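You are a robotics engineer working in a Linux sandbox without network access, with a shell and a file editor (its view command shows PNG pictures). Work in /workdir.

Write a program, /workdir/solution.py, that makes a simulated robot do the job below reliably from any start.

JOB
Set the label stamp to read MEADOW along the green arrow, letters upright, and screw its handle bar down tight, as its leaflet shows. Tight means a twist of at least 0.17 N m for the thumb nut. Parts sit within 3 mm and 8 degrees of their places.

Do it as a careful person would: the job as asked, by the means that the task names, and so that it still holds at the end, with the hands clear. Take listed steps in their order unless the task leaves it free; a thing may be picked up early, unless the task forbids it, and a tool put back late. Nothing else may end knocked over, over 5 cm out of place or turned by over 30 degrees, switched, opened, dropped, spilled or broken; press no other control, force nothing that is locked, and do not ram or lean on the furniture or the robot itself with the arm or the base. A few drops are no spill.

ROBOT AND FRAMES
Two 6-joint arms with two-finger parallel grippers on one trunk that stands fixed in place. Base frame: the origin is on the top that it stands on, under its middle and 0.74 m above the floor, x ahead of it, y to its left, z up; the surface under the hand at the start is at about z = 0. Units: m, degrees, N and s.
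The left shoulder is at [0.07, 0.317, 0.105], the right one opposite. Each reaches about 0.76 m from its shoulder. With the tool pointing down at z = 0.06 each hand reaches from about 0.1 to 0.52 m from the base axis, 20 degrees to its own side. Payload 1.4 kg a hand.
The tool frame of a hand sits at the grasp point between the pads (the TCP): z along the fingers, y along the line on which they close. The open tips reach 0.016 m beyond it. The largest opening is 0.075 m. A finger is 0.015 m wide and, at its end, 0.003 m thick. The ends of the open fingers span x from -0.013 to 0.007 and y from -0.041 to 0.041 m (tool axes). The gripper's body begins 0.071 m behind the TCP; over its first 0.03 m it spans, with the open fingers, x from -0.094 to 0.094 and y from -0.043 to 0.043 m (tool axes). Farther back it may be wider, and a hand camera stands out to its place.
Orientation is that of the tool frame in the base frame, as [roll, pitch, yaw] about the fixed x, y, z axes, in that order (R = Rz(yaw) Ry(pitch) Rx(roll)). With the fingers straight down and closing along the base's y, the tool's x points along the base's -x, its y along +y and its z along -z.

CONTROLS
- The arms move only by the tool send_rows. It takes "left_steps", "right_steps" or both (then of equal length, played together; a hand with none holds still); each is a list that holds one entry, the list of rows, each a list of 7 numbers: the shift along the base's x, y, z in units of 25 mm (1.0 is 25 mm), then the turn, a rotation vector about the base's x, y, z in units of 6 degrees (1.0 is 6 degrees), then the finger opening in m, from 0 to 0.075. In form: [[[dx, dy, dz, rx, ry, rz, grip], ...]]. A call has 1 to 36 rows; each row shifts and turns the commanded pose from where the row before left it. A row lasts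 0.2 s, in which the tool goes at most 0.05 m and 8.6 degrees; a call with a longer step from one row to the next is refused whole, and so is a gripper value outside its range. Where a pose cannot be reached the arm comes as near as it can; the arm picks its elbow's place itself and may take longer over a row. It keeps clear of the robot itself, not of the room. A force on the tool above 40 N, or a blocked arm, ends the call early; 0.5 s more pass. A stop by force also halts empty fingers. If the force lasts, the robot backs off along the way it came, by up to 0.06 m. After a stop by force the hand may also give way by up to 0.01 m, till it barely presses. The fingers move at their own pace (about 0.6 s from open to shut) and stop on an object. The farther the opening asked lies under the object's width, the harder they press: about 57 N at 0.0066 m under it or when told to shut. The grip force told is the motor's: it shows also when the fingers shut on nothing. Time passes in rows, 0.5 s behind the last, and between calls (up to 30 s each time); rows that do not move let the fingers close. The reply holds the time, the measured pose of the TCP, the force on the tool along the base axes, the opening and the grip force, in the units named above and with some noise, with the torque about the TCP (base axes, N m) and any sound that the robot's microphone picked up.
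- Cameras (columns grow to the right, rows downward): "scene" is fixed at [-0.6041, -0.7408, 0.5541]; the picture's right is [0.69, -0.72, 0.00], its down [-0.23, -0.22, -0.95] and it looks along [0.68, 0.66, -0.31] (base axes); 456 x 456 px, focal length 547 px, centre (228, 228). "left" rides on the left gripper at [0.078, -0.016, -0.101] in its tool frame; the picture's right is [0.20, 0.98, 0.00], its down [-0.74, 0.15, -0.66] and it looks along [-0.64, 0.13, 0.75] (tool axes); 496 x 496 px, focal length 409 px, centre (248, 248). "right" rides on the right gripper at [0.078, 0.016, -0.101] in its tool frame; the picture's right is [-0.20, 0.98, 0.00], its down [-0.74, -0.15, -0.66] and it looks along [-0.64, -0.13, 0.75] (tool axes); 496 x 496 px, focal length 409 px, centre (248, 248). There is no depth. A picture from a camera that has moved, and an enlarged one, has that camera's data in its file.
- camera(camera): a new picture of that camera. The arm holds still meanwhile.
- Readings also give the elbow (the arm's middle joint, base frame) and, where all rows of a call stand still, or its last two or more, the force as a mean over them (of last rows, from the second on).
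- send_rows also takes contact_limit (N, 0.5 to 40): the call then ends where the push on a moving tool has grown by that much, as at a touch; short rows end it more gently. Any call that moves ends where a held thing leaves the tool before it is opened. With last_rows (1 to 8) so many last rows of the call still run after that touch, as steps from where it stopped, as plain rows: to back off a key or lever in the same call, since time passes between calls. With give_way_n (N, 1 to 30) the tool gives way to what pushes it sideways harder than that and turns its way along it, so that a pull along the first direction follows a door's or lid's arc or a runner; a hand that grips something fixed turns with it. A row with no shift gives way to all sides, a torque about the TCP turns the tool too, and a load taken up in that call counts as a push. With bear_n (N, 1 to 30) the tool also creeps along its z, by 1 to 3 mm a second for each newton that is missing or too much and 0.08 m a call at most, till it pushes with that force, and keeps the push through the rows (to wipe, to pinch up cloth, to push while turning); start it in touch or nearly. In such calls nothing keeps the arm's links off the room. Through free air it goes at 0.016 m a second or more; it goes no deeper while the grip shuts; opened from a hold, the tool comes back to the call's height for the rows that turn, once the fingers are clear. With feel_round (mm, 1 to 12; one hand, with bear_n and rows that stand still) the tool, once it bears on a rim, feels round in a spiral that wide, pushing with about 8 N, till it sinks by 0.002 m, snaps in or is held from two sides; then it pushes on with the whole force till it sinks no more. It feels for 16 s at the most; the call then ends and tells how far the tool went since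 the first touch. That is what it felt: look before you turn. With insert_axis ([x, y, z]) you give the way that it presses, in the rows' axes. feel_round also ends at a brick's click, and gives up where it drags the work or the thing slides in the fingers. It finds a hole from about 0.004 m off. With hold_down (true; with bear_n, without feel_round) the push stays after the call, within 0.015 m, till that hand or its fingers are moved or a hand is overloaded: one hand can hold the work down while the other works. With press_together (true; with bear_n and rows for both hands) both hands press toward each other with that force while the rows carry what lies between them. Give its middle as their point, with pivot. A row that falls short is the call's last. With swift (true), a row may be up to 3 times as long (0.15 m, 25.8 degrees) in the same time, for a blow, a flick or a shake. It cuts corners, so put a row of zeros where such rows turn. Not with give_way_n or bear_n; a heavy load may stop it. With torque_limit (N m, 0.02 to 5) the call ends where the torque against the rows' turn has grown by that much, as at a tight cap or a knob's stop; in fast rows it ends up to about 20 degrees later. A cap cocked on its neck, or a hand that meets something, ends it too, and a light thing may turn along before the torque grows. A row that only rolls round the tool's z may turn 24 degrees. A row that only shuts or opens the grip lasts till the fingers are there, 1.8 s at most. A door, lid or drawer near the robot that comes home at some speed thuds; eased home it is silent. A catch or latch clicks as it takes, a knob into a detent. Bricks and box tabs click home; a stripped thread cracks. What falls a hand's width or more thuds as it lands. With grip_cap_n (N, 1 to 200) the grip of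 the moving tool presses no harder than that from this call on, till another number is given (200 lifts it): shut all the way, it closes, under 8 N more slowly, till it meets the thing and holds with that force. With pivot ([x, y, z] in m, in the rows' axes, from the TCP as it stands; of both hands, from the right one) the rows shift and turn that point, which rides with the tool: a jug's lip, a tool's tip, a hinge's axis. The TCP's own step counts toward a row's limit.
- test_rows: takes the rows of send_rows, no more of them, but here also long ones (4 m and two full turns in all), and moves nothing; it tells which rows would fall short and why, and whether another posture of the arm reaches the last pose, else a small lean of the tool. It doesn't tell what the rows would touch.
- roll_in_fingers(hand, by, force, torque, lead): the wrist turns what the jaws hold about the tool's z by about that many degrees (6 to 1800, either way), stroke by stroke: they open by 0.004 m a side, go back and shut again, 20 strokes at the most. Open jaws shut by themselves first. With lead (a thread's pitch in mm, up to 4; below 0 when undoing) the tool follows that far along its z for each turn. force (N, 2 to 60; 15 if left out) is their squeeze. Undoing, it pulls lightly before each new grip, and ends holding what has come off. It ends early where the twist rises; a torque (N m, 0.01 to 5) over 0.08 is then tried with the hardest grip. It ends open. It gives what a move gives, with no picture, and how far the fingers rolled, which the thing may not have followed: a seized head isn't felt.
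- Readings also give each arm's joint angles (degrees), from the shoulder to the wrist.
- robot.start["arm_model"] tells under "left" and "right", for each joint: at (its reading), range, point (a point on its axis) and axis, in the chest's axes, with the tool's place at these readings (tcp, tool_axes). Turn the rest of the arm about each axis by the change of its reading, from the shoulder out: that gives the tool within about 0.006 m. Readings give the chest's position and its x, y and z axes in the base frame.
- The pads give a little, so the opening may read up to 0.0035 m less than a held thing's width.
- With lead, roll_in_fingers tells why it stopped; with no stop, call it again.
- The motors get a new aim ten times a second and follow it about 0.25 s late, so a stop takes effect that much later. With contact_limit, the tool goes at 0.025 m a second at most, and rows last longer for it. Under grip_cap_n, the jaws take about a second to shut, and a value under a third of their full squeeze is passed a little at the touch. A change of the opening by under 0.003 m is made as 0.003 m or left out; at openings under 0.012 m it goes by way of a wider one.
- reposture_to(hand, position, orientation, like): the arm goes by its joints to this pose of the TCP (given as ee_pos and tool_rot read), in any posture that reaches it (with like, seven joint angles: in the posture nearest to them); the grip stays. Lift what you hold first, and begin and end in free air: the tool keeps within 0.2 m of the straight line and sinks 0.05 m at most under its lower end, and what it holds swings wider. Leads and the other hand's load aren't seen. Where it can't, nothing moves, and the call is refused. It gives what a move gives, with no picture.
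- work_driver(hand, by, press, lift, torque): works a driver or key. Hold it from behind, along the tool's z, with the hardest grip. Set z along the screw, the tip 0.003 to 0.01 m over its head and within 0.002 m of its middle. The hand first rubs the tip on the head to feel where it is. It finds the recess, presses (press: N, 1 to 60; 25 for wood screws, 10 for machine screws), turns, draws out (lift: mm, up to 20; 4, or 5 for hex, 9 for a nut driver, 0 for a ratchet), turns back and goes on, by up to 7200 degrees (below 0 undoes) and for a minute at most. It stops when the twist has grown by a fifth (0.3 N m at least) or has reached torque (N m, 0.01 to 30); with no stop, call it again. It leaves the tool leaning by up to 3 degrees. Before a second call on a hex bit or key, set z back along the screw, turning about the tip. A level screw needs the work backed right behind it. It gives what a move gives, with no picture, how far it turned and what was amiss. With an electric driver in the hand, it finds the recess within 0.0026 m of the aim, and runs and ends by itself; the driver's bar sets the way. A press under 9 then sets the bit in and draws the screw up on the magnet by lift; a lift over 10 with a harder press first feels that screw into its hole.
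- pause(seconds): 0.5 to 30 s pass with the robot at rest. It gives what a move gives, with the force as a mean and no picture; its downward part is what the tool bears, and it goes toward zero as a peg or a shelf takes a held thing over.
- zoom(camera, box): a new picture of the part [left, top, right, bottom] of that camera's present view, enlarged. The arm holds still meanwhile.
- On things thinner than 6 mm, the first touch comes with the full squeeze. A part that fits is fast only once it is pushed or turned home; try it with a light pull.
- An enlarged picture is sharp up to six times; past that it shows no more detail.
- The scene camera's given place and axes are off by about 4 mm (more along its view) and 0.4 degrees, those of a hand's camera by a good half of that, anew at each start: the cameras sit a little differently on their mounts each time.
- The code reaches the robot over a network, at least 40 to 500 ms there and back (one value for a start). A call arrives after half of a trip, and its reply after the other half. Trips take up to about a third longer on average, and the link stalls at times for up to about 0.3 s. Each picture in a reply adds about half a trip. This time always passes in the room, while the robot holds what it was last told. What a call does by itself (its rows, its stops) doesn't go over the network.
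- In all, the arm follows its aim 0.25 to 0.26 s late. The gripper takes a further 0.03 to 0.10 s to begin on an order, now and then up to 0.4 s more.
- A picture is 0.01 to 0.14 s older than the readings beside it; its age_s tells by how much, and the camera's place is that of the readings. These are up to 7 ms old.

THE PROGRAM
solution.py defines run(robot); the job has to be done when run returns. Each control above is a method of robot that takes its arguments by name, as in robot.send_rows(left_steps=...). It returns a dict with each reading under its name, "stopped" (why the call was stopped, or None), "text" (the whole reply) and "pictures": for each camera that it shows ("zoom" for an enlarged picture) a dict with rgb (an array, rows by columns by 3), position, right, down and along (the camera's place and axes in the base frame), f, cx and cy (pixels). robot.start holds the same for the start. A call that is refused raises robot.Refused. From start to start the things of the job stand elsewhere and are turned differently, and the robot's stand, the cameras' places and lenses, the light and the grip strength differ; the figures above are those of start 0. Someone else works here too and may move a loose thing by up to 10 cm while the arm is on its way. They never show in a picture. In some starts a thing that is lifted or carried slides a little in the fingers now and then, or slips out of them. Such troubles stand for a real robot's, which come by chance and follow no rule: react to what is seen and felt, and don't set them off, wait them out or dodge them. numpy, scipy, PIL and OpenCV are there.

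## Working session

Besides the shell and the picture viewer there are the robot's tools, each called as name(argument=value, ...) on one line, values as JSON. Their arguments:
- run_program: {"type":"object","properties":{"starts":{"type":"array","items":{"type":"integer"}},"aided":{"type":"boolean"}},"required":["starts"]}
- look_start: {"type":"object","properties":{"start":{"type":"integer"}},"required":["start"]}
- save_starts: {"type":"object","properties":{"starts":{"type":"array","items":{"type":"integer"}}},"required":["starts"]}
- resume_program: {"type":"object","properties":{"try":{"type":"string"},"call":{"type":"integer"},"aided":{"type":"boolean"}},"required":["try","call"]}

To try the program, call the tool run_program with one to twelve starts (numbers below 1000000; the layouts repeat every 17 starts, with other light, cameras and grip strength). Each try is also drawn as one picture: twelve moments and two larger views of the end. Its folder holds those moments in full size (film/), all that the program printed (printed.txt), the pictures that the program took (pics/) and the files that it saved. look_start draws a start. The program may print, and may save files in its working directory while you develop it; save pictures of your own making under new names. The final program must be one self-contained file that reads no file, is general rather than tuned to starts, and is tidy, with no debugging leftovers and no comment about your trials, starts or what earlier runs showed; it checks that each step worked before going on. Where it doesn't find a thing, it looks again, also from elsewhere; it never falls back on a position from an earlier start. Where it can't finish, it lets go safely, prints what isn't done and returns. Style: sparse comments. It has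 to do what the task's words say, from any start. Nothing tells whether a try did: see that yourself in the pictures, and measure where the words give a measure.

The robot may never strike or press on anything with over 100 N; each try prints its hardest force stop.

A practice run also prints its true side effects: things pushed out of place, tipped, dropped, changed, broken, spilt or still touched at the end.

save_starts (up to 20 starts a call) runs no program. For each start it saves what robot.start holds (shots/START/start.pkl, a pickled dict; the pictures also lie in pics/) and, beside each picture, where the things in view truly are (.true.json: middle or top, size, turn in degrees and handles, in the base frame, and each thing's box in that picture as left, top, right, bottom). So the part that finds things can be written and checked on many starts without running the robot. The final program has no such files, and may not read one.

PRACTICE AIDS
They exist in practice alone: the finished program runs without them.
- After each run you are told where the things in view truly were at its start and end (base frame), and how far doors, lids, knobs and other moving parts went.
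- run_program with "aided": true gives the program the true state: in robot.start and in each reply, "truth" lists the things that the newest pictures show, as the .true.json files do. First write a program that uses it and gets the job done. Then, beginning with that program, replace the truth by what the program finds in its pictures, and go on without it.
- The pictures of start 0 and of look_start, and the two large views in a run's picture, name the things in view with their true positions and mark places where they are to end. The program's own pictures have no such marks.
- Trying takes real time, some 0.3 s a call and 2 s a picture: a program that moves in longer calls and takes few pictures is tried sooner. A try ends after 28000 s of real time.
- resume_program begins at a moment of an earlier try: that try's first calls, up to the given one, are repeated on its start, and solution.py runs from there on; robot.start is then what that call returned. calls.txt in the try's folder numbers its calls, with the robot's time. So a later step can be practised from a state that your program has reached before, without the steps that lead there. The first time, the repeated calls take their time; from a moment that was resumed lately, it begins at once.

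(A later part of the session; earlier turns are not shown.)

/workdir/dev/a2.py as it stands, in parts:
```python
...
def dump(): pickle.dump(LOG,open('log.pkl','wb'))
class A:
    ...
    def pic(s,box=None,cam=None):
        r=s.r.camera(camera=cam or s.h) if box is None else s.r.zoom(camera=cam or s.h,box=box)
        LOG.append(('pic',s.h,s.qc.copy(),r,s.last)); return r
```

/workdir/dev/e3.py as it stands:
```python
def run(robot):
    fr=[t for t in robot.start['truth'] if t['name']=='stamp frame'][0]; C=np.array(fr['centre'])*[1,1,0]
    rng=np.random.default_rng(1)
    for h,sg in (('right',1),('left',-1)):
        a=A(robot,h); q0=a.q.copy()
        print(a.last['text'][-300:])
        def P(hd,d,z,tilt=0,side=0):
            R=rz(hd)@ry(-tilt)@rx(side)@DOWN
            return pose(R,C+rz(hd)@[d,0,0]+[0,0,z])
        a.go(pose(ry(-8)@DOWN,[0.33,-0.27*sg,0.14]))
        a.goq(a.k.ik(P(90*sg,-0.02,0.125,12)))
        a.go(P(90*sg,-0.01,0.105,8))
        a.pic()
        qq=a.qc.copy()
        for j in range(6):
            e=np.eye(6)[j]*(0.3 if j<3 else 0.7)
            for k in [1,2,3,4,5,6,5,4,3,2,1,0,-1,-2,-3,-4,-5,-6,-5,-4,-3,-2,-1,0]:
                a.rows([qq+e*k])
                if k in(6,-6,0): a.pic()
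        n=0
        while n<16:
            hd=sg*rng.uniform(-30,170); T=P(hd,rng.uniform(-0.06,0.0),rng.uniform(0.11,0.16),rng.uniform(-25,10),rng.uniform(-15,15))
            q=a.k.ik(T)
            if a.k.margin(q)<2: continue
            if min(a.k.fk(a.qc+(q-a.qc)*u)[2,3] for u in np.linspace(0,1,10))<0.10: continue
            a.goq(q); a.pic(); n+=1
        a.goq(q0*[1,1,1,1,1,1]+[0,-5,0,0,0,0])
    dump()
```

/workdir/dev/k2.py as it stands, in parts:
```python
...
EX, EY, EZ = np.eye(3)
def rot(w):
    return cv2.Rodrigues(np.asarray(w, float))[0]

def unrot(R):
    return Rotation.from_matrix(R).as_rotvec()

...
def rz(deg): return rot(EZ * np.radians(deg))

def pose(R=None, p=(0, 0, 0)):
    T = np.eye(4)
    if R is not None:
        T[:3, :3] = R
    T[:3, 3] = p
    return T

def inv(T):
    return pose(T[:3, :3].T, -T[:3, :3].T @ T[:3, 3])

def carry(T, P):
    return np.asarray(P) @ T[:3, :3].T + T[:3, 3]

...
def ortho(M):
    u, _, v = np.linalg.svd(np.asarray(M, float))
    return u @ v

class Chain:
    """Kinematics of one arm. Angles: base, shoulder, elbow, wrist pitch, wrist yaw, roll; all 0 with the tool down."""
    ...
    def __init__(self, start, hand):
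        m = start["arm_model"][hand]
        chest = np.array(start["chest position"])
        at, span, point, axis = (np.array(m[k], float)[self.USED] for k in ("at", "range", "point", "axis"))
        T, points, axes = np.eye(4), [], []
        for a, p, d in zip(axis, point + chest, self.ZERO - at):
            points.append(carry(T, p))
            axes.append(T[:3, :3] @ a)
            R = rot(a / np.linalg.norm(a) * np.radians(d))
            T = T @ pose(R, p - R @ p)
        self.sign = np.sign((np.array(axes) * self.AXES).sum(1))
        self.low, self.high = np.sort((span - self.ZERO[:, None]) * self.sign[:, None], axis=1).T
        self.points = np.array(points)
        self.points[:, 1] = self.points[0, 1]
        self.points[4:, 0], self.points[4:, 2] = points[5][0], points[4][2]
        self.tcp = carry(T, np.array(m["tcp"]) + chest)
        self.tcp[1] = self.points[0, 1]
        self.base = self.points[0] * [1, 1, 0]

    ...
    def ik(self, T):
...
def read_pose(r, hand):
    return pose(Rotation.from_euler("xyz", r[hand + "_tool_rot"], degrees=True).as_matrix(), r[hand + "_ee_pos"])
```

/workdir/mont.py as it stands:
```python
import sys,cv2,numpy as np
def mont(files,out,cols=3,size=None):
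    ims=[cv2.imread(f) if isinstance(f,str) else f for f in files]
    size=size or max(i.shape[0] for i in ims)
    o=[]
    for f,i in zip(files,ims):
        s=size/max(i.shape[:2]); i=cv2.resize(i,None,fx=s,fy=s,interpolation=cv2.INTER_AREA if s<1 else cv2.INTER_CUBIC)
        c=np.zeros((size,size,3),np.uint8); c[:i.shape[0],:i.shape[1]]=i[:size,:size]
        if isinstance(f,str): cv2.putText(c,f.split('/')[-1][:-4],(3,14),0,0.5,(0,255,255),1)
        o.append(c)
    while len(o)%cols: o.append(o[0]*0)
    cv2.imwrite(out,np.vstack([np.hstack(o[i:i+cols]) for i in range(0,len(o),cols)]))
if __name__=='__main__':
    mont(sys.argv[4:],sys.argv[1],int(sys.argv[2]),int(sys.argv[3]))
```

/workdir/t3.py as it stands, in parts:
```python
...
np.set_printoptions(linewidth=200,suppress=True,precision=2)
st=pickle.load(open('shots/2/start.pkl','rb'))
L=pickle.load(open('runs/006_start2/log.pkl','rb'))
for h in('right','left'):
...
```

View /workdir/m1.png

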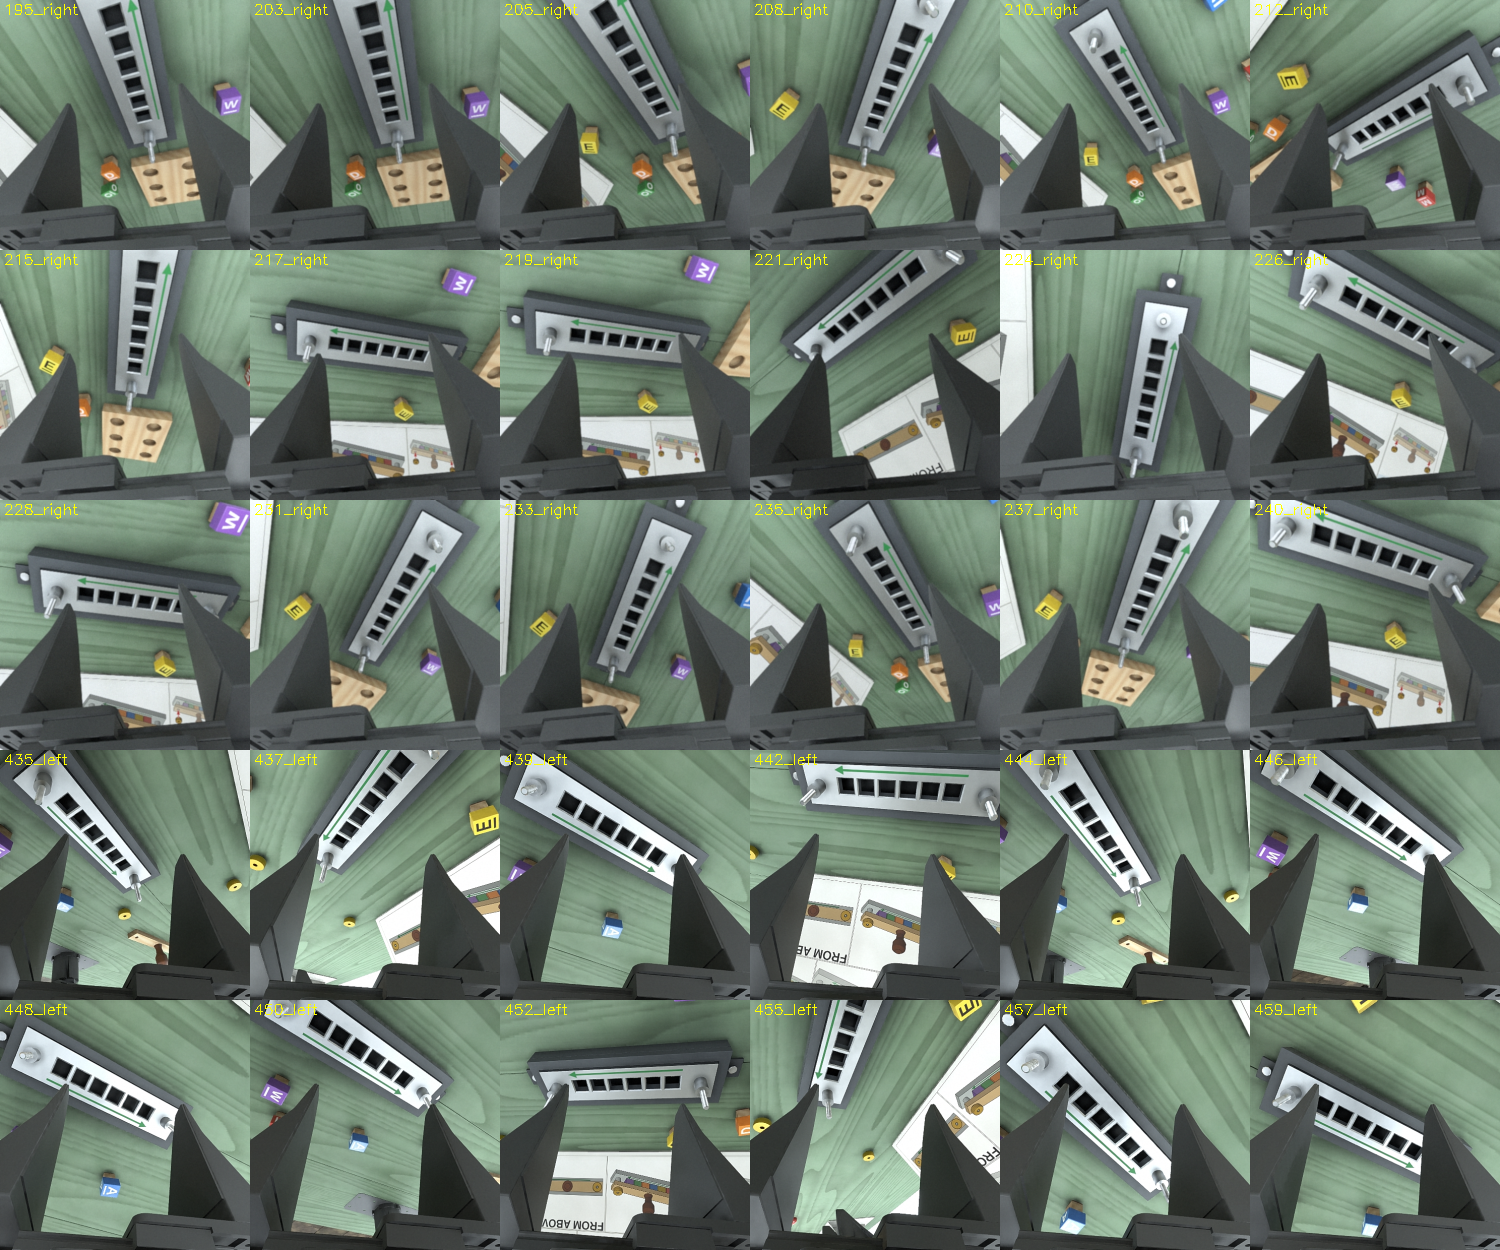

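View /workdir/m2.png

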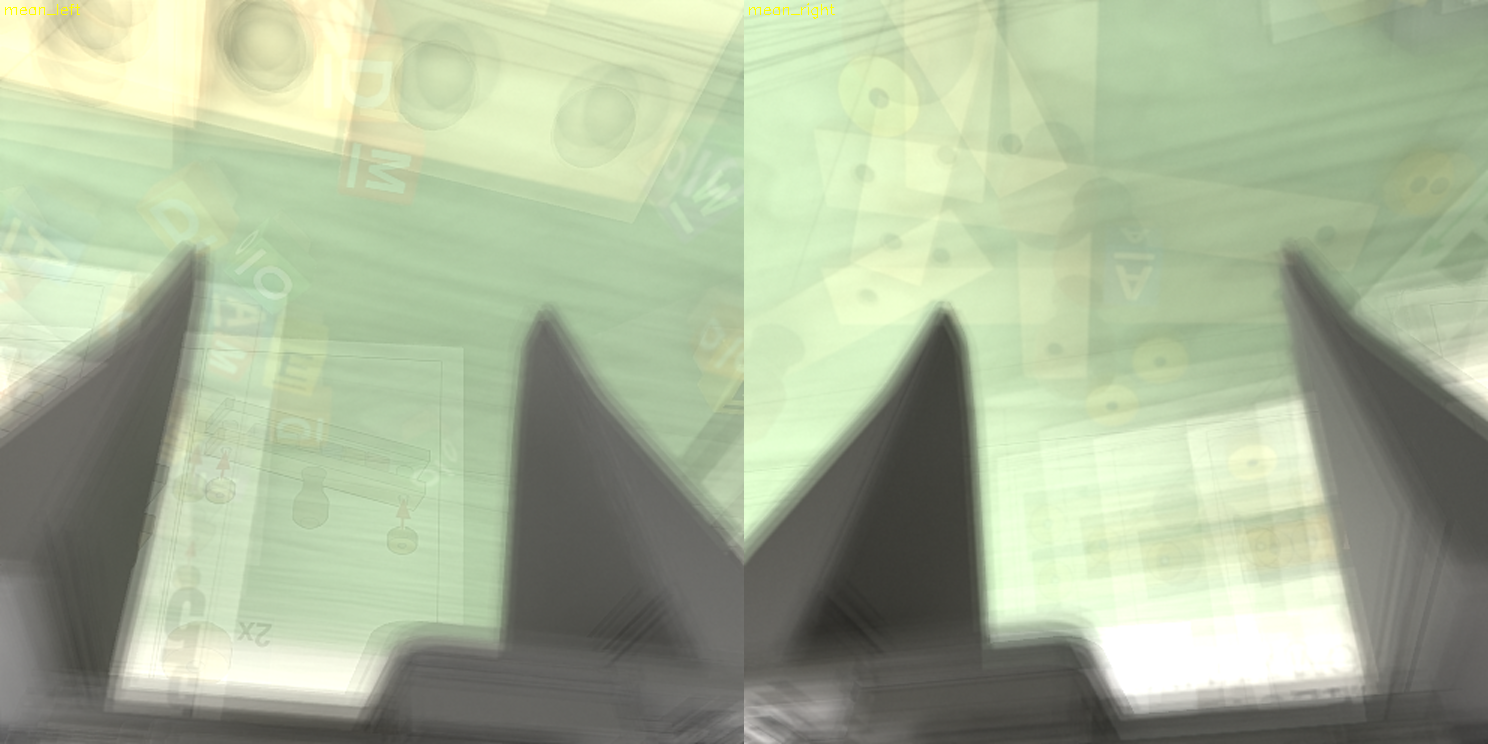

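```bash
cd /workdir; cat > dev/v2.py <<'E'
from scipy.spatial import ConvexHull
MM = 0.001
ANY, BRIGHT, GREEN = np.zeros(3), np.ones(3) / 3 ** 0.5, np.array([-0.85, 0.1, -0.5])

def corners(x, y, z):
    return np.array([[a, b, c] for a in x for b in y for c in z], float)

def ring(r, z, x=0.0, n=16):
    a = np.arange(n) * 2 * np.pi / n
    return np.c_[x + r * np.cos(a), r * np.sin(a), np.full(n, float(z))]

def rect(x0, x1, y0, y1, z):
    return np.array([[x0, y0, z], [x1, y0, z], [x1, y1, z], [x0, y1, z]], float)

class Solid:
    def __init__(self, points_mm):
        self.points = np.asarray(points_mm, float) * MM
        self.planes = np.unique(ConvexHull(self.points).equations.round(7), axis=0)

    def hides(self, eye, P, grow):
        n, d = self.planes[:, :3], self.planes[:, 3] - grow
        a = n @ eye + d
        b = (P - eye) @ n.T
        b[np.abs(b) < 1e-12] = 1e-12
        t = -a / b
        enter = np.where(b < 0, t, -np.inf).max(1)
        leave = np.where(b > 0, t, np.inf).min(1)
        return (enter < leave) & (enter < 1) & (leave > 0)

class Shape:
    """Edges (points, tangents, the colour of their left side), round walls, and the solids that hide them."""
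    def __init__(self):
        self.rows, self.walls, self.solids = np.zeros((0, 13)), [], []

    def line(self, a, b, step, colour=ANY, weight=1.0, facing=(0, 0, 0), trim=0.8):
        a, b = np.array(a, float), np.array(b, float)
        size = np.linalg.norm(b - a)
        trim = min(trim, size / 3)
        n = max(1, round((size - 2 * trim) / step))
        t = (b - a) / size
        P = (a + np.outer(trim + (np.arange(n) + 0.5) / n * (size - 2 * trim), t)) * MM
        self.rows = np.vstack([self.rows, np.c_[P, np.tile(np.r_[t, colour, weight, facing], (n, 1))]])

    def loop(self, points, step, *args, **kw):
        for a, b in zip(points, np.roll(points, -1, 0)):
            self.line(a, b, step, *args, **kw)

    def circle(self, r, z, x=0.0, n=32, colour=ANY, weight=1.0, facing=(0, 0, 0)):
        P = ring(r, z, x, n)
        t = np.cross(EZ, P - [x, 0, z]) / r
        self.rows = np.vstack([self.rows, np.c_[P * MM, t, np.tile(np.r_[colour, weight, facing], (n, 1))]])

    def wall(self, r, z0, z1, x=0.0, n=6, colour=ANY, weight=1.0):
        self.walls.append((r * MM, np.linspace(z0, z1, n + 2)[1:-1] * MM, x * MM, colour, weight))

    def visible(self, X, blockers=()):
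        """The edges seen with the shape at pose X in the camera; blockers are (solid, pose in the camera, margin)."""
        eye = inv(X)[:3, 3]
        rows = [self.rows]
        for r, zs, x, colour, weight in self.walls:
            d = np.hypot(eye[0] - x, eye[1])
            if d > 1.5 * r:
                for s in (-1, 1):
                    a = np.arctan2(eye[1], eye[0] - x) + s * np.arccos(r / d)
                    rows.append([np.r_[x + r * np.cos(a), r * np.sin(a), z, 0, 0, s, colour, weight, 0, 0, 0] for z in zs])
        rows = np.vstack(rows)
        sight = eye - rows[:, :3]
        facing = rows[:, 10:]
        rows = rows[~facing.any(1) | ((sight * facing).sum(1) > 0.2 * np.linalg.norm(sight, axis=1))]
        for solid in self.solids:
            rows = rows[~solid.hides(eye, rows[:, :3], -0.25 * MM)]
        for solid, Y, margin in blockers:
            Z = inv(Y)
            rows = rows[~solid.hides(Z[:3, 3], carry(Z @ X, rows[:, :3]), margin)]
        return rows

class View:
    def __init__(self, pic):
        self.rgb = np.asarray(pic["rgb"])
        self.f, self.c = pic["f"], np.array([pic["cx"], pic["cy"]]) - 0.5
        self.size = np.array(self.rgb.shape[1::-1])
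        self.told = pose(ortho(np.array([pic["right"], pic["down"], pic["along"]]).T), pic["position"])
        self.img = cv2.GaussianBlur(self.rgb.astype(np.float32), (0, 0), 0.7)
        self.blockers = []

    def project(self, P):
        P = np.atleast_2d(P)
        return self.c + self.f * P[:, :2] / np.maximum(P[:, 2:], 1e-4)

    def rays(self, uv):
        uv = np.atleast_2d(uv)
        return np.c_[(uv - self.c) / self.f, np.ones(len(uv))]

    def inside(self, uv, border=0):
        return ((uv > border) & (uv < self.size - 1 - border)).all(-1)

    def sample(self, uv, img=None):
        uv = np.float32(uv)
        return cv2.remap(self.img if img is None else img, uv[..., 0], uv[..., 1], cv2.INTER_LINEAR, borderMode=cv2.BORDER_REPLICATE)

    def edges(self, shape, X):
        rows = shape.visible(X, self.blockers)
        P = carry(X, rows[:, :3])
        uv = self.project(P)
        t = self.project(P + rows[:, 3:6] @ X[:3, :3].T * 1e-4) - uv
        t /= np.linalg.norm(t, axis=1)[:, None] + 1e-12
        ok = self.inside(uv, 3) & (P[:, 2] > 0.02)
        return rows[ok], uv[ok], np.c_[t[ok, 1], -t[ok, 0]]

    def response(self, rows, uv, n, reach):
        """Edge strength at whole pixel steps along each normal."""
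        s = np.arange(-reach - 2, reach + 3)
        line = uv[:, None] + s[:, None] * n[:, None]
        t = (n[:, ::-1] * [1, -1])[:, None]
        prof = (self.sample(line) + self.sample(line + 1.3 * t) + self.sample(line - 1.3 * t)) / 3
        g = (prof[:, 2:] - prof[:, :-2]) / np.sqrt((prof[:, 2:] + prof[:, :-2]).mean(2, keepdims=True) / 200 + 0.15)
        colour = rows[:, None, 6:9]
        tint = g - g.mean(2, keepdims=True)
        return np.where(colour.any(2), (g * colour).sum(2), np.sqrt((g ** 2).sum(2) + 2 * (tint ** 2).sum(2)))

    def measure(self, rows, uv, n, reach):
        g = self.response(rows, uv, n, reach)
        s = np.arange(-reach, reach + 1)
        a, b, c = g[:, :-2], g[:, 1:-1], g[:, 2:]
        merit = np.where((b >= a) & (b > c) & (b > 8), np.sqrt(np.abs(b)) * np.exp(-0.5 * (s / (0.7 * reach)) ** 2), 0)
        i, k = np.arange(len(g)), merit.argmax(1)
        a, b, c = a[i, k], b[i, k], c[i, k]
        shift = s[k] + 0.5 * (c - a) / np.maximum(2 * b - a - c, 1e-3)
        found = merit[i, k] > 0
        return np.where(found, shift, 0), np.where(found, np.clip(b / 30, 0, 1), 0)

def nudge(X, d):
    return X @ pose(rot(d[3:]), d[:3])

def gap(A, B):
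    D = inv(A) @ B
    return np.r_[D[:3, 3], unrot(D[:3, :3])]

def fit(views, shape, X, prior, sigma, reaches=(8, 5, 3, 2, 2)):
    """Fits the pose X in the camera to the edges in the views. Gives it, the share of edges matched and their information."""
    hold = np.diag(1 / np.asarray(sigma, float) ** 2) if np.ndim(sigma) == 1 else sigma
    share, info = 0.0, np.zeros((6, 6))
    for reach in reaches:
        found = []
        for v in views:
            rows, uv, n = v.edges(shape, X)
            if len(rows):
                shift, strength = v.measure(rows, uv, n, reach)
                found.append((v, rows, uv + shift[:, None] * n, n, strength))
        if sum(len(f[1]) for f in found) < 8:
            return X, 0.0, np.zeros((6, 6))
        for scale in (0.5, 0.35, 0.25):
            info, pull, matched, total = np.zeros((6, 6)), np.zeros(6), 0, 0
            for v, rows, target, n, strength in found:
                P = carry(X, rows[:, :3])
                e = ((target - v.project(P)) * n).sum(1)
                d = np.c_[n, -(n * P[:, :2]).sum(1) / P[:, 2]] * (v.f / P[:, 2:]) @ X[:3, :3]
                J = np.c_[d, np.cross(rows[:, :3], d)]
                w = strength * rows[:, 9] / (1 + (e / (scale * reach)) ** 2) ** 2
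                info += (J.T * w) @ J
                pull += J.T @ (w * e)
                matched += (rows[:, 9] * (strength > 0.3) * (np.abs(e) < 1.2)).sum()
                total += rows[:, 9].sum()
            X = nudge(X, np.linalg.solve(info + hold, pull - hold @ gap(prior, X)))
        share = matched / total
    return X, share, info

def slide(view, shape, X, reach, turns=(0,)):
    """Swings the shape across the picture, and turns it about its z, to where its edges match best."""
    step = max(1, round(reach / 22))
    blur = cv2.GaussianBlur(view.img, (0, 0), 0.9 * step)
    gx, gy = (cv2.Sobel(blur, -1, *o) / 4 * step for o in ((1, 0), (0, 1)))
    s = np.arange(-reach, reach + 1, step)
    grid = np.stack(np.meshgrid(s, s), -1).reshape(-1, 2)
    best = (-1, X)
    for turn in turns:
        Y = X @ pose(rz(turn))
        rows, uv, n = view.edges(shape, Y)
        if len(rows) < 8:
            continue
        pick = np.linspace(0, len(rows) - 1, min(len(rows), 150)).astype(int)
        rows, uv, n = rows[pick], uv[pick], n[pick]
        at = uv[:, None] + grid
        g = view.sample(at, gx) * n[:, :1, None] + view.sample(at, gy) * n[:, 1:, None]
        colour = rows[:, None, 6:9]
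        g = np.where(colour.any(2), (g * colour).sum(2), np.linalg.norm(g, axis=2)) * view.inside(at)
        score = rows[:, 9] @ np.tanh(g / 35) / rows[:, 9].sum()
        k = score.argmax()
        if score[k] > best[0]:
            a, b = view.rays([uv.mean(0), uv.mean(0) + grid[k]])
            best = (score[k], pose(rot(np.cross(a / np.linalg.norm(a), b / np.linalg.norm(b)))) @ Y)
    return best[1], best[0]
E
cat > dev/dbg.py <<'E'
def draw(v,items,s=2,crop=None):
    im=cv2.resize(v.rgb[...,::-1],None,fx=s,fy=s,interpolation=cv2.INTER_CUBIC)
    for sh,X in items:
        rows,uv,n=v.edges(sh,X)
        if not len(rows): continue
        d,st=v.measure(rows,uv,n,2)
        for u,a,b in zip(uv,d,st):
            col=(0,255,0) if b>.3 and abs(a)<.6 else (0,255,255) if b>.3 and abs(a)<1.2 else (0,0,255)
            cv2.circle(im,tuple(np.int32(((u+.5)*s-.5)*16)),16,col,-1,cv2.LINE_AA,4)
    return im
E
cat > t4.py <<'E'
for f in ('k2','v2','dbg'): exec(open(f'dev/{f}.py').read())
from mont import mont
from scipy.optimize import least_squares
np.set_printoptions(linewidth=200,suppress=True,precision=2)
def frame_shape(d):
    s=Shape()
    s.loop(rect(-100,100,-22,22,0),4,BRIGHT,facing=EZ)
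    for i in range(6):
        x=(i-2.5)*22
        R=rect(x-d['in'],x+d['in'],-d['in'],d['in'],-d['ch'])
        s.line(R[1],R[2],3,-BRIGHT,facing=EZ,trim=2); s.line(R[3],R[0],3,-BRIGHT,facing=EZ,trim=2)
        s.line(R[0],R[1],4,-BRIGHT,.3,facing=EZ,trim=2); s.line(R[2],R[3],4,-BRIGHT,.3,facing=EZ,trim=2)
    s.loop([(d['a1'],d['ay']-d['ah'],0),(d['a2'],d['ay'],0),(d['a1'],d['ay']+d['ah'],0)],2,GREEN,facing=EZ)
    s.line((-64,d['ay']-d['aw'],0),(54,d['ay']-d['aw'],0),5,GREEN,facing=EZ);s.line((54,d['ay']+d['aw'],0),(-64,d['ay']+d['aw'],0),5,GREEN,facing=EZ)
    for x in(-d['sx'],d['sx']):
        s.wall(d['cr'],0,d['cz'],x); s.wall(d['sr'],d['cz'],d['sz']-1,x,8)
        s.circle(d['cr'],d['cz'],x,20,weight=.5); s.circle(d['cr'],0,x,20,weight=.5); s.circle(d['tr'],d['sz'],x,12,weight=.5)
        s.solids+=[Solid(np.r_[ring(d['cr'],0,x),ring(d['cr'],d['cz'],x)]),Solid(np.r_[ring(d['sr'],0,x),ring(d['sr'],d['sz'],x)])]
    return s
D={'in':8.3,'ch':1.2,'a1':56,'a2':65,'ay':-17,'ah':4.5,'aw':1,'sx':85,'cr':7,'cz':18,'sr':3,'sz':43,'tr':2.4}
def refine(items,mk,D,free,rounds=3,reach=4):
    # items: list of [views,X]
    D=dict(D)
    for it in range(rounds):
        s=mk(D); sh={k:mk({**D,k:D[k]+.01}) for k in free}
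        H=np.eye(len(free))*1e-3;g=np.zeros(len(free))
        for I in items:
            I[1],share,_=fit(I[0],s,I[1],I[1],[.02]*3+[.1]*3,(reach,3,2)); X=I[1]
            A=[];E=[];W=[]
            for v in I[0]:
                rows,uv,n=v.edges(s,X)
                if not len(rows): continue
                e,w=v.measure(rows,uv,n,reach if it<rounds-1 else 3); P=carry(X,rows[:,:3])
                d=np.c_[n,-(n*P[:,:2]).sum(1)/P[:,2]]*(v.f/P[:,2:])@X[:3,:3]
                cols=[]
                for k in free:
                    r2=sh[k].visible(X); j=((r2[None,:,:6]-rows[:,None,:6])**2*[1,1,1,1e-6,1e-6,1e-6]).sum(2).argmin(1); dp=(r2[j,:3]-rows[:,:3])/.01
                    dp[np.linalg.norm(dp,axis=1)>.004]=0
                    cols.append((dp*d).sum(1))
                A.append(np.c_[d,np.cross(rows[:,:3],d),np.array(cols).T]);E.append(e);W.append(w*rows[:,9]/(1+(e/(2 if it<rounds-1 else 1))**2))
            if not A: continue
            A=np.vstack(A);E=np.concatenate(E);W=np.concatenate(W)
            h=(A.T*W)@A;b=A.T@(W*E); K=np.linalg.solve(h[:6,:6]+np.diag(1/np.array([.02]*3+[.1]*3)**2),np.c_[h[:6,6:],b[:6]])
            H+=h[6:,6:]-h[6:,:6]@K[:,:-1]; g+=b[6:]-h[6:,:6]@K[:,-1]
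        x=np.linalg.solve(H,g)
        for k,a in zip(free,x): D[k]+=a
        print({k:round(float(D[k]),2) for k in free})
    print('sd',np.sqrt(np.diag(np.linalg.inv(H))))
    return D
if __name__=='__main__':
    S=frame_shape(D); items=[];ims=[]
    for s in (5,2,16,12):
        L=pickle.load(open(f'runs/005_start{s}/log.pkl','rb'))
        F=[(t,View(c)) for t,P,c in L if t['name']=='stamp frame']; t=F[0][0]; V=[f[1] for f in F]
        X=inv(V[0].told)@pose(rz(t['yaw']),[*t['centre'][:2],.028]); X0=X
        X,sc=slide(V[1],S,X,80)
        X,sh,_=fit(V,S,X,X,[.01]*3+[.005]*3,(10,6,4,3,2)); print(s,sc,sh); items.append([V,X])
    D=refine(items,frame_shape,D,list(D),5,6)
    S=frame_shape(D)
    mont([draw(v,[(S,X)]) for V,X in items for v in V[::2]][:6],'m1.png',3,520)
E
python3 t4.py
```

```text
5 0.8052211246472901 0.910150994169532
2 0.8234663196445674 0.7488680635990314
16 0.8036808989115657 0.8340782731930665
12 0.7997783019909788 0.674428633031479
{'in': 8.33, 'ch': 1.15, 'a1': 55.39, 'a2': 64.12, 'ay': -16.49, 'ah': 4.18, 'aw': 0.95, 'sx': 84.98, 'cr': 6.92, 'cz': 17.61, 'sr': 2.86, 'sz': 42.93, 'tr': 2.19}
{'in': 8.35, 'ch': 1.15, 'a1': 55.34, 'a2': 63.9, 'ay': -16.47, 'ah': 4.16, 'aw': 0.96, 'sx': 84.93, 'cr': 6.92, 'cz': 17.46, 'sr': 2.83, 'sz': 42.98, 'tr': 2.0}
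{'in': 8.35, 'ch': 1.16, 'a1': 55.33, 'a2': 63.85, 'ay': -16.47, 'ah': 4.15, 'aw': 0.96, 'sx': 84.91, 'cr': 6.92, 'cz': 17.44, 'sr': 2.83, 'sz': 43.03, 'tr': 1.83}
{'in': 8.35, 'ch': 1.16, 'a1': 55.33, 'a2': 63.83, 'ay': -16.47, 'ah': 4.15, 'aw': 0.96, 'sx': 84.9, 'cr': 6.92, 'cz': 17.43, 'sr': 2.84, 'sz': 43.03, 'tr': 1.78}
{'in': 8.37, 'ch': 1.21, 'a1': 55.35, 'a2': 63.74, 'ay': -16.47, 'ah': 4.11, 'aw': 0.95, 'sx': 84.86, 'cr': 6.93, 'cz': 17.42, 'sr': 2.86, 'sz': 43.22, 'tr': 1.85}
sd [0.02 0.03 0.16 0.27 0.02 0.14 0.02 0.05 0.02 0.05 0.02 0.08 0.06]
```

View /workdir/m1.png

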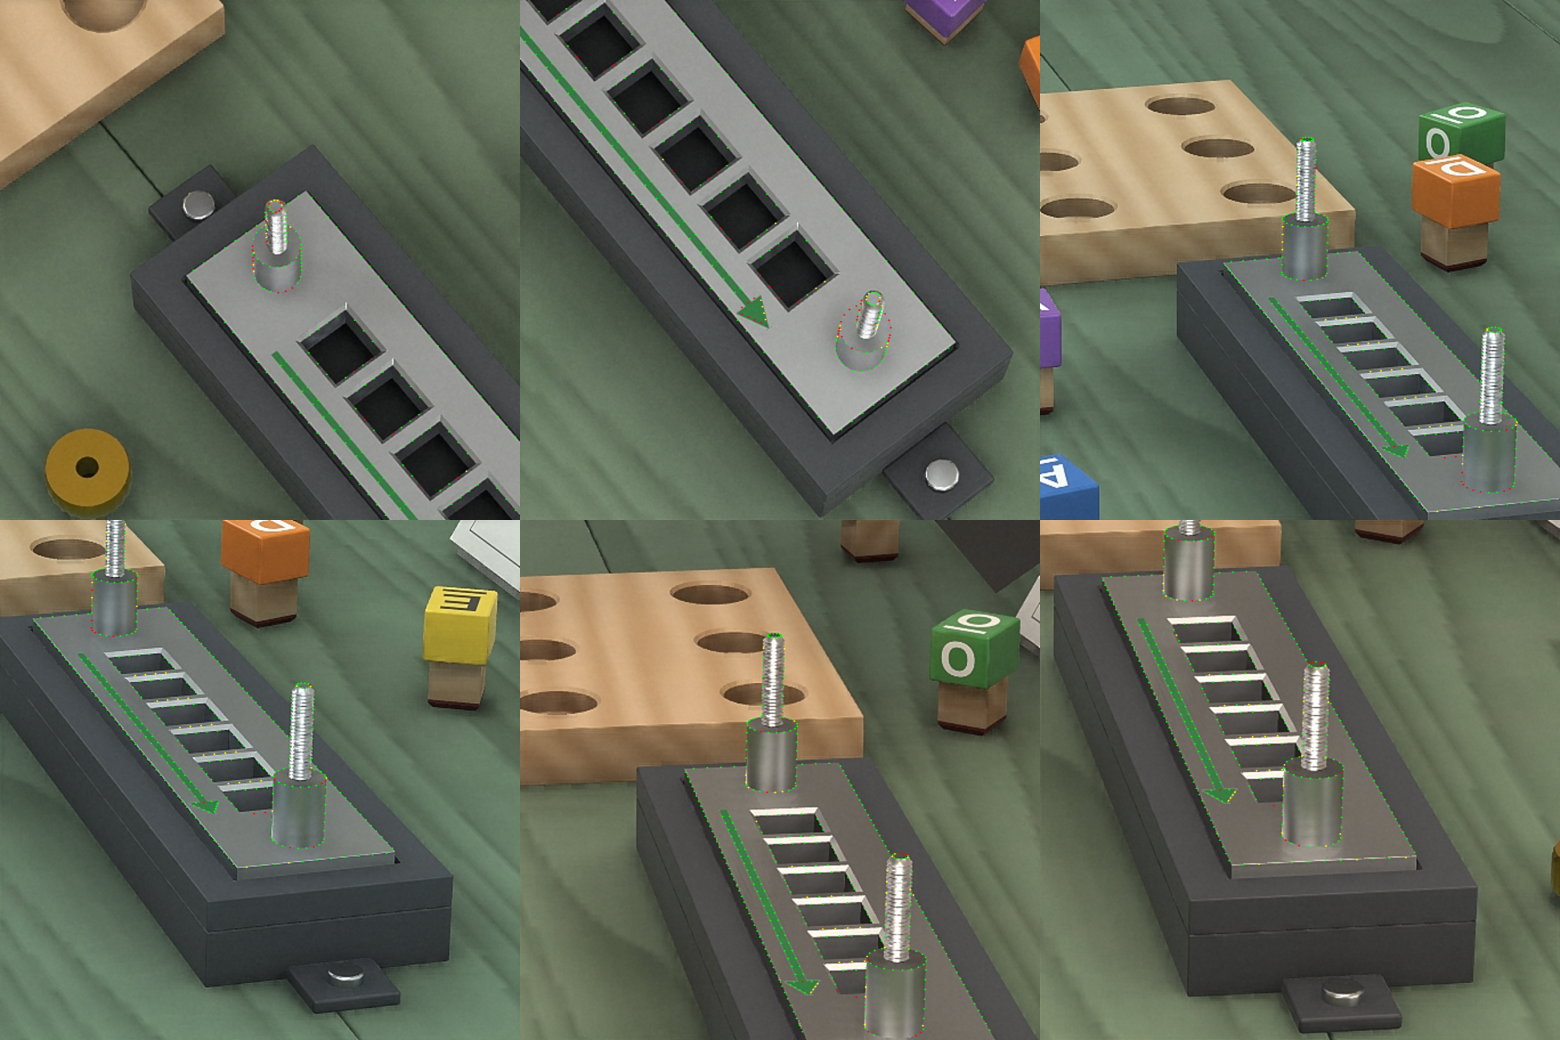

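```bash
cd /workdir; cat > t5.py <<'E'
exec(open('t4.py').read().split("if __name__")[0])
D={'in': 8.35, 'ch': 1.2, 'a1': 55.35, 'a2': 63.9, 'ay': -16.5, 'ah': 4.15, 'aw': 0.96, 'sx': 85, 'cr': 6.95, 'cz': 17.45, 'sr': 2.9, 'sz': 43.2, 'tr': 1.85}
S=frame_shape(D)
st=pickle.load(open('shots/2/start.pkl','rb'))
L=pickle.load(open('runs/006_start2/log.pkl','rb'))
F=pose(rz(-90),[.352,-.04,.028])
out={}
for h in('right','left'):
    k=Chain(st,h); m=cv2.imread(f'mean_{h}.png').astype(int); mask=cv2.dilate(((m[...,1]-m[...,2]<12)&(m[...,1]<170)).astype(np.uint8),np.ones((15,15)))
    R=[];ims=[]
    for e in L:
        if e[0]=='pic' and e[1]==h:
            v=View(e[3]['pictures'][h]); T=read_pose(e[4],h)
            ed=v.edges
            def edges(sh,X,ed=ed):
                r,uv,n=ed(sh,X); ok=mask[uv[:,1].astype(int),uv[:,0].astype(int)]==0
                return r[ok],uv[ok],n[ok]
            v.edges=edges
            X0=inv(v.told)@F
            X,sc=slide(v,S,X0,40,(-6,-3,0,3,6))
            X,sh,info=fit([v],S,X,X,[.02]*3+[.1]*3,(10,8,5,3,2,2))
            M=inv(T)@v.told; Tt=F@inv(X)@inv(M)
            q=k.ik(T);qt=k.ik(Tt)
            R.append((q,qt,e[2],T,Tt,sh,X,info,M,e[4])); ims.append(draw(v,[(S,X)],1))
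            if len(R)<14 or len(R)>24: print(h,len(R),round(sc,2),round(sh,2),q.round(0),qt-q,(Tt-T)[:3,3]*1000,np.degrees(unrot(Tt[:3,:3]@T[:3,:3].T)))
    out[h]=R
pickle.dump(out,open('err2.pkl','wb'))
E
python3 t5.py
```

```text
right 1 0.74 0.78 [ 42.  26. -14. -17.   7.  47.] [ 1.09  5.82 -8.64  5.9  -1.11 -1.97] [3.02 9.74 0.65] [-2.95  1.74 -0.94]
right 2 0.76 0.78 [ 44.  26. -14. -17.   6.  47.] [ 1.1   4.88 -7.26  4.79 -1.31 -1.93] [2.57 8.98 0.74] [-2.65  1.03 -0.91]
right 3 0.77 0.95 [ 43.  26. -14. -17.   6.  47.] [-0.9   1.77 -2.62  3.91 -1.02  0.38] [  1.79 -10.76   0.98] [-2.81  1.51 -0.6 ]
right 4 0.7 0.95 [ 41.  26. -14. -17.   6.  47.] [-0.74  1.65 -2.46  3.74 -1.16  0.25] [  1.03 -10.26   1.04] [-2.79  1.42 -0.57]
right 5 0.75 0.79 [ 42.  26. -15. -17.   6.  47.] [ 1.16  4.23 -6.32  4.08 -1.31 -2.01] [1.93 8.67 0.67] [-2.32  0.83 -0.94]
right 6 0.73 0.8 [ 43.  27. -15. -17.   6.  47.] [ 1.25  5.18 -7.96  5.28 -1.48 -2.14] [2.75 9.72 1.5 ] [-2.84  1.04 -0.96]
right 7 0.74 0.77 [ 43.  27. -15. -17.   6.  47.] [ 1.66  4.33 -6.33  4.02 -2.11 -2.49] [1.11 9.71 0.16] [-2.96  0.29 -0.95]
right 8 0.73 0.78 [ 43.  27. -15. -17.   6.  47.] [ 2.35  2.24 -2.82  1.12 -3.21 -3.04] [-1.45  9.72 -1.17] [-2.66 -1.45 -0.96]
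right 9 0.75 0.78 [ 43.  27. -15. -17.   6.  47.] [ 1.99  2.99 -4.22  2.3  -2.67 -2.75] [-0.27  9.49 -0.09] [-2.65 -0.73 -0.97]
right 10 0.74 0.79 [ 43.  27. -14. -17.   6.  47.] [ 1.51  3.91 -5.78  3.5  -1.84 -2.33] [1.52 9.59 0.59] [-2.49  0.18 -0.93]
right 11 0.74 0.78 [ 43.  27. -14. -17.   6.  47.] [ 2.26  2.59 -3.57  1.66 -3.08 -3.02] [-0.61 10.03 -0.18] [-2.69 -1.31 -0.97]
right 12 0.74 0.81 [ 43.  27. -16. -17.   6.  47.] [ 1.54  4.19 -6.16  3.84 -1.82 -2.31] [0.95 9.76 0.07] [-2.58  0.43 -0.93]
right 13 0.76 0.79 [ 43.  27. -16. -17.   6.  47.] [ 2.22  1.62 -2.11  0.55 -2.89 -2.81] [-1.83  9.51 -0.48] [-2.05 -1.55 -0.89]
right 25 0.72 0.79 [ 43.  27. -15. -17.   5.  46.] [ 0.98  5.57 -8.45  5.69 -0.95 -1.83] [3.1  9.58 0.88] [-2.62  1.6  -0.91]
right 26 0.75 0.96 [ 44.  27. -15. -19.  -0.  28.] [-1.29  2.11 -2.85  4.13 -0.58  0.52] [  2.85 -12.01  -0.23] [-2.81  2.   -0.84]
right 27 0.61 0.73 [ 44.  23. -12. -17.   0.  76.] [ 0.57  5.53 -7.76  5.19  0.06 -1.66] [ 3.33  9.43 -1.87] [-1.94  2.25 -1.08]
right 28 0.78 0.9 [ 40.  24. -19.  -6.   3.  35.] [-0.82  1.92 -2.84  3.53 -1.18  0.39] [ 2.55 -9.01  2.37] [-2.55  1.26 -0.41]
right 29 0.72 0.91 [ 41.  14.   0. -29.  -2. 113.] [-1.06  1.14 -1.27  2.82 -1.23 -0.15] [  1.96 -12.96  -3.07] [-2.62  1.3  -1.49]
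right 30 0.78 0.81 [ 46.  20.  -7. -22.  -2.  61.] [ 1.84  4.06 -5.29  3.47 -2.56 -2.51] [ 0.66  9.47 -0.28] [-3.   -0.15 -1.03]
right 31 0.71 0.94 [ 38.  20. -13. -10.   9. -13.] [-1.47  3.94 -5.97  6.31 -0.16  1.22] [ 4.93 -8.6   4.81] [-2.65  3.12 -0.27]
right 32 0.74 0.92 [ 37.  20. -12. -12.  12. -11.] [-1.3   4.65 -7.03  7.38 -0.33  0.66] [ 4.24 -8.12  4.79] [-3.16  3.72 -0.67]
right 33 0.83 0.91 [ 37.  19. -13. -17.   3. -62.] [-0.73  4.52 -6.34  6.35 -1.03 -0.32] [ 4.72 -6.06 -1.5 ] [-3.51  3.04 -1.19]
right 34 0.77 0.94 [ 50.  30. -18.  -6. -23.  57.] [-1.11  1.26 -2.02  2.64 -1.21  0.11] [ 5.24 -9.01  4.16] [-2.24  0.34 -0.85]
right 35 0.71 0.88 [ 46.  23. -12. -19. -10.  -6.] [-0.63  3.88 -5.6   6.29 -0.95 -0.22] [ 2.02 -7.32  2.11] [-3.88  2.52 -0.93]
right 36 0.72 0.88 [ 41.  22. -11. -15.   4. -18.] [-0.49  4.28 -6.36  6.58 -1.35 -0.53] [ 3.35 -5.6   3.35] [-3.95  2.59 -1.04]
right 37 0.62 0.91 [ 45.  19.  -9. -18.  -7.  82.] [-1.23  1.44 -1.7   3.14 -0.99  0.13] [  2.66 -12.71  -1.11] [-2.73  1.39 -1.22]
right 38 0.62 0.63 [ 47.  26. -19.  -8. -11.  75.] [ 2.88  1.81 -2.63  1.55 -3.86 -4.02] [-3.82 10.14  5.02] [-2.4  -2.96 -1.09]
right 39 0.75 0.93 [ 41.  14.  -4. -21.  -2.  30.] [-1.11  2.16 -2.63  3.85 -0.64  0.73] [  1.95 -10.07   0.  ] [-2.78  2.09 -0.48]
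right 40 0.6 0.9 [ 42.  14.   2. -30.   2.  76.] [-1.26  1.7  -1.93  3.5  -1.01  0.28] [  2.41 -13.02  -2.65] [-2.93  1.77 -1.21]
right 41 0.8 0.85 [ 40.  32. -27. -11.   3.  -8.] [-0.51  4.91 -8.01  7.48 -1.05 -0.25] [ 2.38 -6.21  2.72] [-3.61  2.71 -0.83]
left 1 0.92 0.98 [-50.  42. -40.  -9.  -6. -40.] [0.27 0.41 0.27 0.3  1.11 0.99] [ 1.82  5.14 -3.79] [ 1.46 -0.08  1.36]
left 2 0.91 0.97 [-49.  42. -41.  -8.  -5. -40.] [-0.08  0.52 -0.01  0.54  1.    0.96] [-0.44  3.26 -3.48] [1.45 0.07 0.98]
left 3 0.89 0.98 [-50.  43. -41.  -8.  -6. -40.] [0.23 0.17 0.69 0.09 1.17 1.02] [ 1.39  5.5  -3.86] [ 1.48 -0.13  1.38]
left 4 0.9 0.97 [-51.  43. -41.  -8.  -6. -40.] [0.28 0.23 0.6  0.12 1.22 0.95] [ 2.11  5.62 -3.93] [ 1.5  -0.21  1.36]
left 5 0.91 0.97 [-51.  43. -42.  -8.  -6. -40.] [-0.1   0.3   0.44  0.26  1.19  0.99] [-0.28  3.68 -3.7 ] [ 1.52 -0.15  1.01]
left 6 0.89 0.97 [-51.  44. -42.  -8.  -5. -40.] [-0.11  0.33  0.38  0.24  1.17  1.02] [-0.26  3.49 -3.6 ] [ 1.48 -0.18  1.  ]
left 7 0.89 0.98 [-51.  44. -42.  -8.  -5. -40.] [-0.05  0.27  0.65  0.11  1.13  0.95] [-0.22  3.98 -4.28] [ 1.52 -0.11  0.98]
left 8 0.93 0.97 [-50.  44. -42.  -8.  -5. -40.] [-0.1   0.45  0.43  0.27  1.13  0.98] [-0.47  3.68 -4.73] [ 1.61 -0.01  0.98]
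left 9 0.92 0.95 [-50.  43. -41.  -8.  -5. -40.] [-0.05  0.32  0.53  0.26  1.11  0.95] [-0.34  4.1  -4.17] [ 1.56 -0.03  1.  ]
left 10 0.92 0.98 [-50.  44. -41.  -8.  -5. -40.] [-0.11  0.3   0.46  0.22  1.26  1.02] [-0.19  3.82 -3.73] [ 1.57 -0.22  1.  ]
left 11 0.92 0.99 [-50.  43. -41.  -8.  -5. -40.] [-0.12  0.32  0.47  0.17  1.24  1.01] [-0.17  3.55 -3.91] [ 1.53 -0.21  1.  ]
left 12 0.92 0.97 [-50.  43. -42.  -8.  -5. -40.] [-0.05  0.32  0.54  0.18  1.16  0.96] [-0.1   3.88 -4.31] [ 1.52 -0.09  1.02]
left 13 0.91 0.99 [-50.  43. -42.  -8.  -5. -40.] [-0.04  0.36  0.42  0.28  1.18  1.  ] [-0.07  4.02 -4.13] [ 1.57 -0.08  1.07]
left 25 0.94 0.98 [-50.  44. -42.  -8.  -6. -41.] [-0.01  0.22  0.7   0.09  1.2   0.92] [ 0.15  4.33 -4.2 ] [ 1.55 -0.16  1.01]
left 26 0.83 0.94 [-46.  41. -36.  -8.  -7.  52.] [-0.1   1.59 -1.89  1.97  1.55  0.91] [ 1.55  3.05 -4.33] [2.33 0.11 0.85]
left 27 0.78 0.94 [-49.  41. -38.  -6.   2.  52.] [ 0.27  1.44 -1.5   1.66  1.27  0.9 ] [ 3.29  4.32 -4.22] [1.98 0.08 1.22]
left 28 0.8 0.96 [-54.  39. -34.  -6.   9.  52.] [ 0.38  0.87 -0.52  1.07  1.11  0.76] [ 3.29  5.12 -3.64] [ 1.7  -0.13  1.13]
left 29 0.88 0.93 [-38.  43. -36.  -6. -24.  58.] [-0.09  2.27 -3.45  3.03  1.69  0.96] [ 2.2   2.11 -3.93] [2.74 0.67 0.72]
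left 30 0.72 0.97 [-46.  31. -28. -14.  -4. -88.] [-0.24 -0.54  1.8  -0.58  1.72  1.45] [-1.28  5.86 -3.93] [ 1.53 -0.49  1.51]
left 31 0.92 0.97 [-48.  39. -41.  -7.  -5. -18.] [ 0.41  0.95 -0.77  1.08  1.09  0.75] [ 2.81  5.28 -3.35] [1.62 0.17 1.31]
left 32 0.72 0.96 [ -59.   30.  -22.  -16.   13. -101.] [ 0.14  0.04  1.11 -0.03  1.25  1.09] [ 1.31  6.64 -4.15] [ 1.32 -0.51  1.34]
left 33 0.95 0.93 [-44.  40. -46.  -7.  -8.  30.] [-0.15  1.74 -2.59  2.31  1.55  0.98] [ 1.2   2.44 -3.06] [2.05 0.23 1.12]
left 34 0.78 0.97 [-48.  31. -27. -15.  -2. -81.] [-0.17 -0.41  1.69 -0.53  1.65  1.42] [-0.83  5.98 -4.11] [ 1.49 -0.51  1.52]
left 35 0.77 0.98 [ -52.   34.  -28.  -11.   -3. -102.] [-0.08 -0.59  1.77 -0.55  1.99  1.41] [ 1.05  7.54 -2.83] [ 1.68 -1.05  1.51]
left 36 0.81 0.95 [ -62.   26.  -15.  -22.   20. -102.] [0.28 0.24 0.81 0.19 1.03 0.77] [ 1.97  6.36 -4.47] [ 1.25 -0.31  1.19]
left 37 0.82 0.97 [ -55.   32.  -32.   -8.    1. -102.] [-0.51 -0.57  1.86 -0.51  1.85  1.42] [-1.56  5.04 -3.27] [ 1.56 -0.93  1.12]
left 38 0.91 0.97 [-50.  29. -27. -13.  -2.  31.] [-0.02  0.9  -0.6   1.18  1.39  0.74] [ 1.28  3.76 -3.9 ] [1.95 0.   0.93]
left 39 0.92 0.98 [-54.  40. -46.  -7.   7. -27.] [ 0.42  0.08  0.94 -0.04  0.78  0.83] [ 2.21  5.28 -4.33] [1.05 0.04 1.4 ]
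left 40 0.78 0.96 [-57.  36. -22. -19.  17. -85.] [0.19 0.22 0.78 0.04 1.26 1.16] [ 1.3   6.34 -3.29] [ 1.23 -0.59  1.39]
left 41 0.84 0.96 [ -57.   36.  -24.  -16.   19. -108.] [-0.34 -1.    2.93 -1.54  2.34  1.62] [-0.4   6.81 -1.96] [ 1.07 -1.97  1.32]
```

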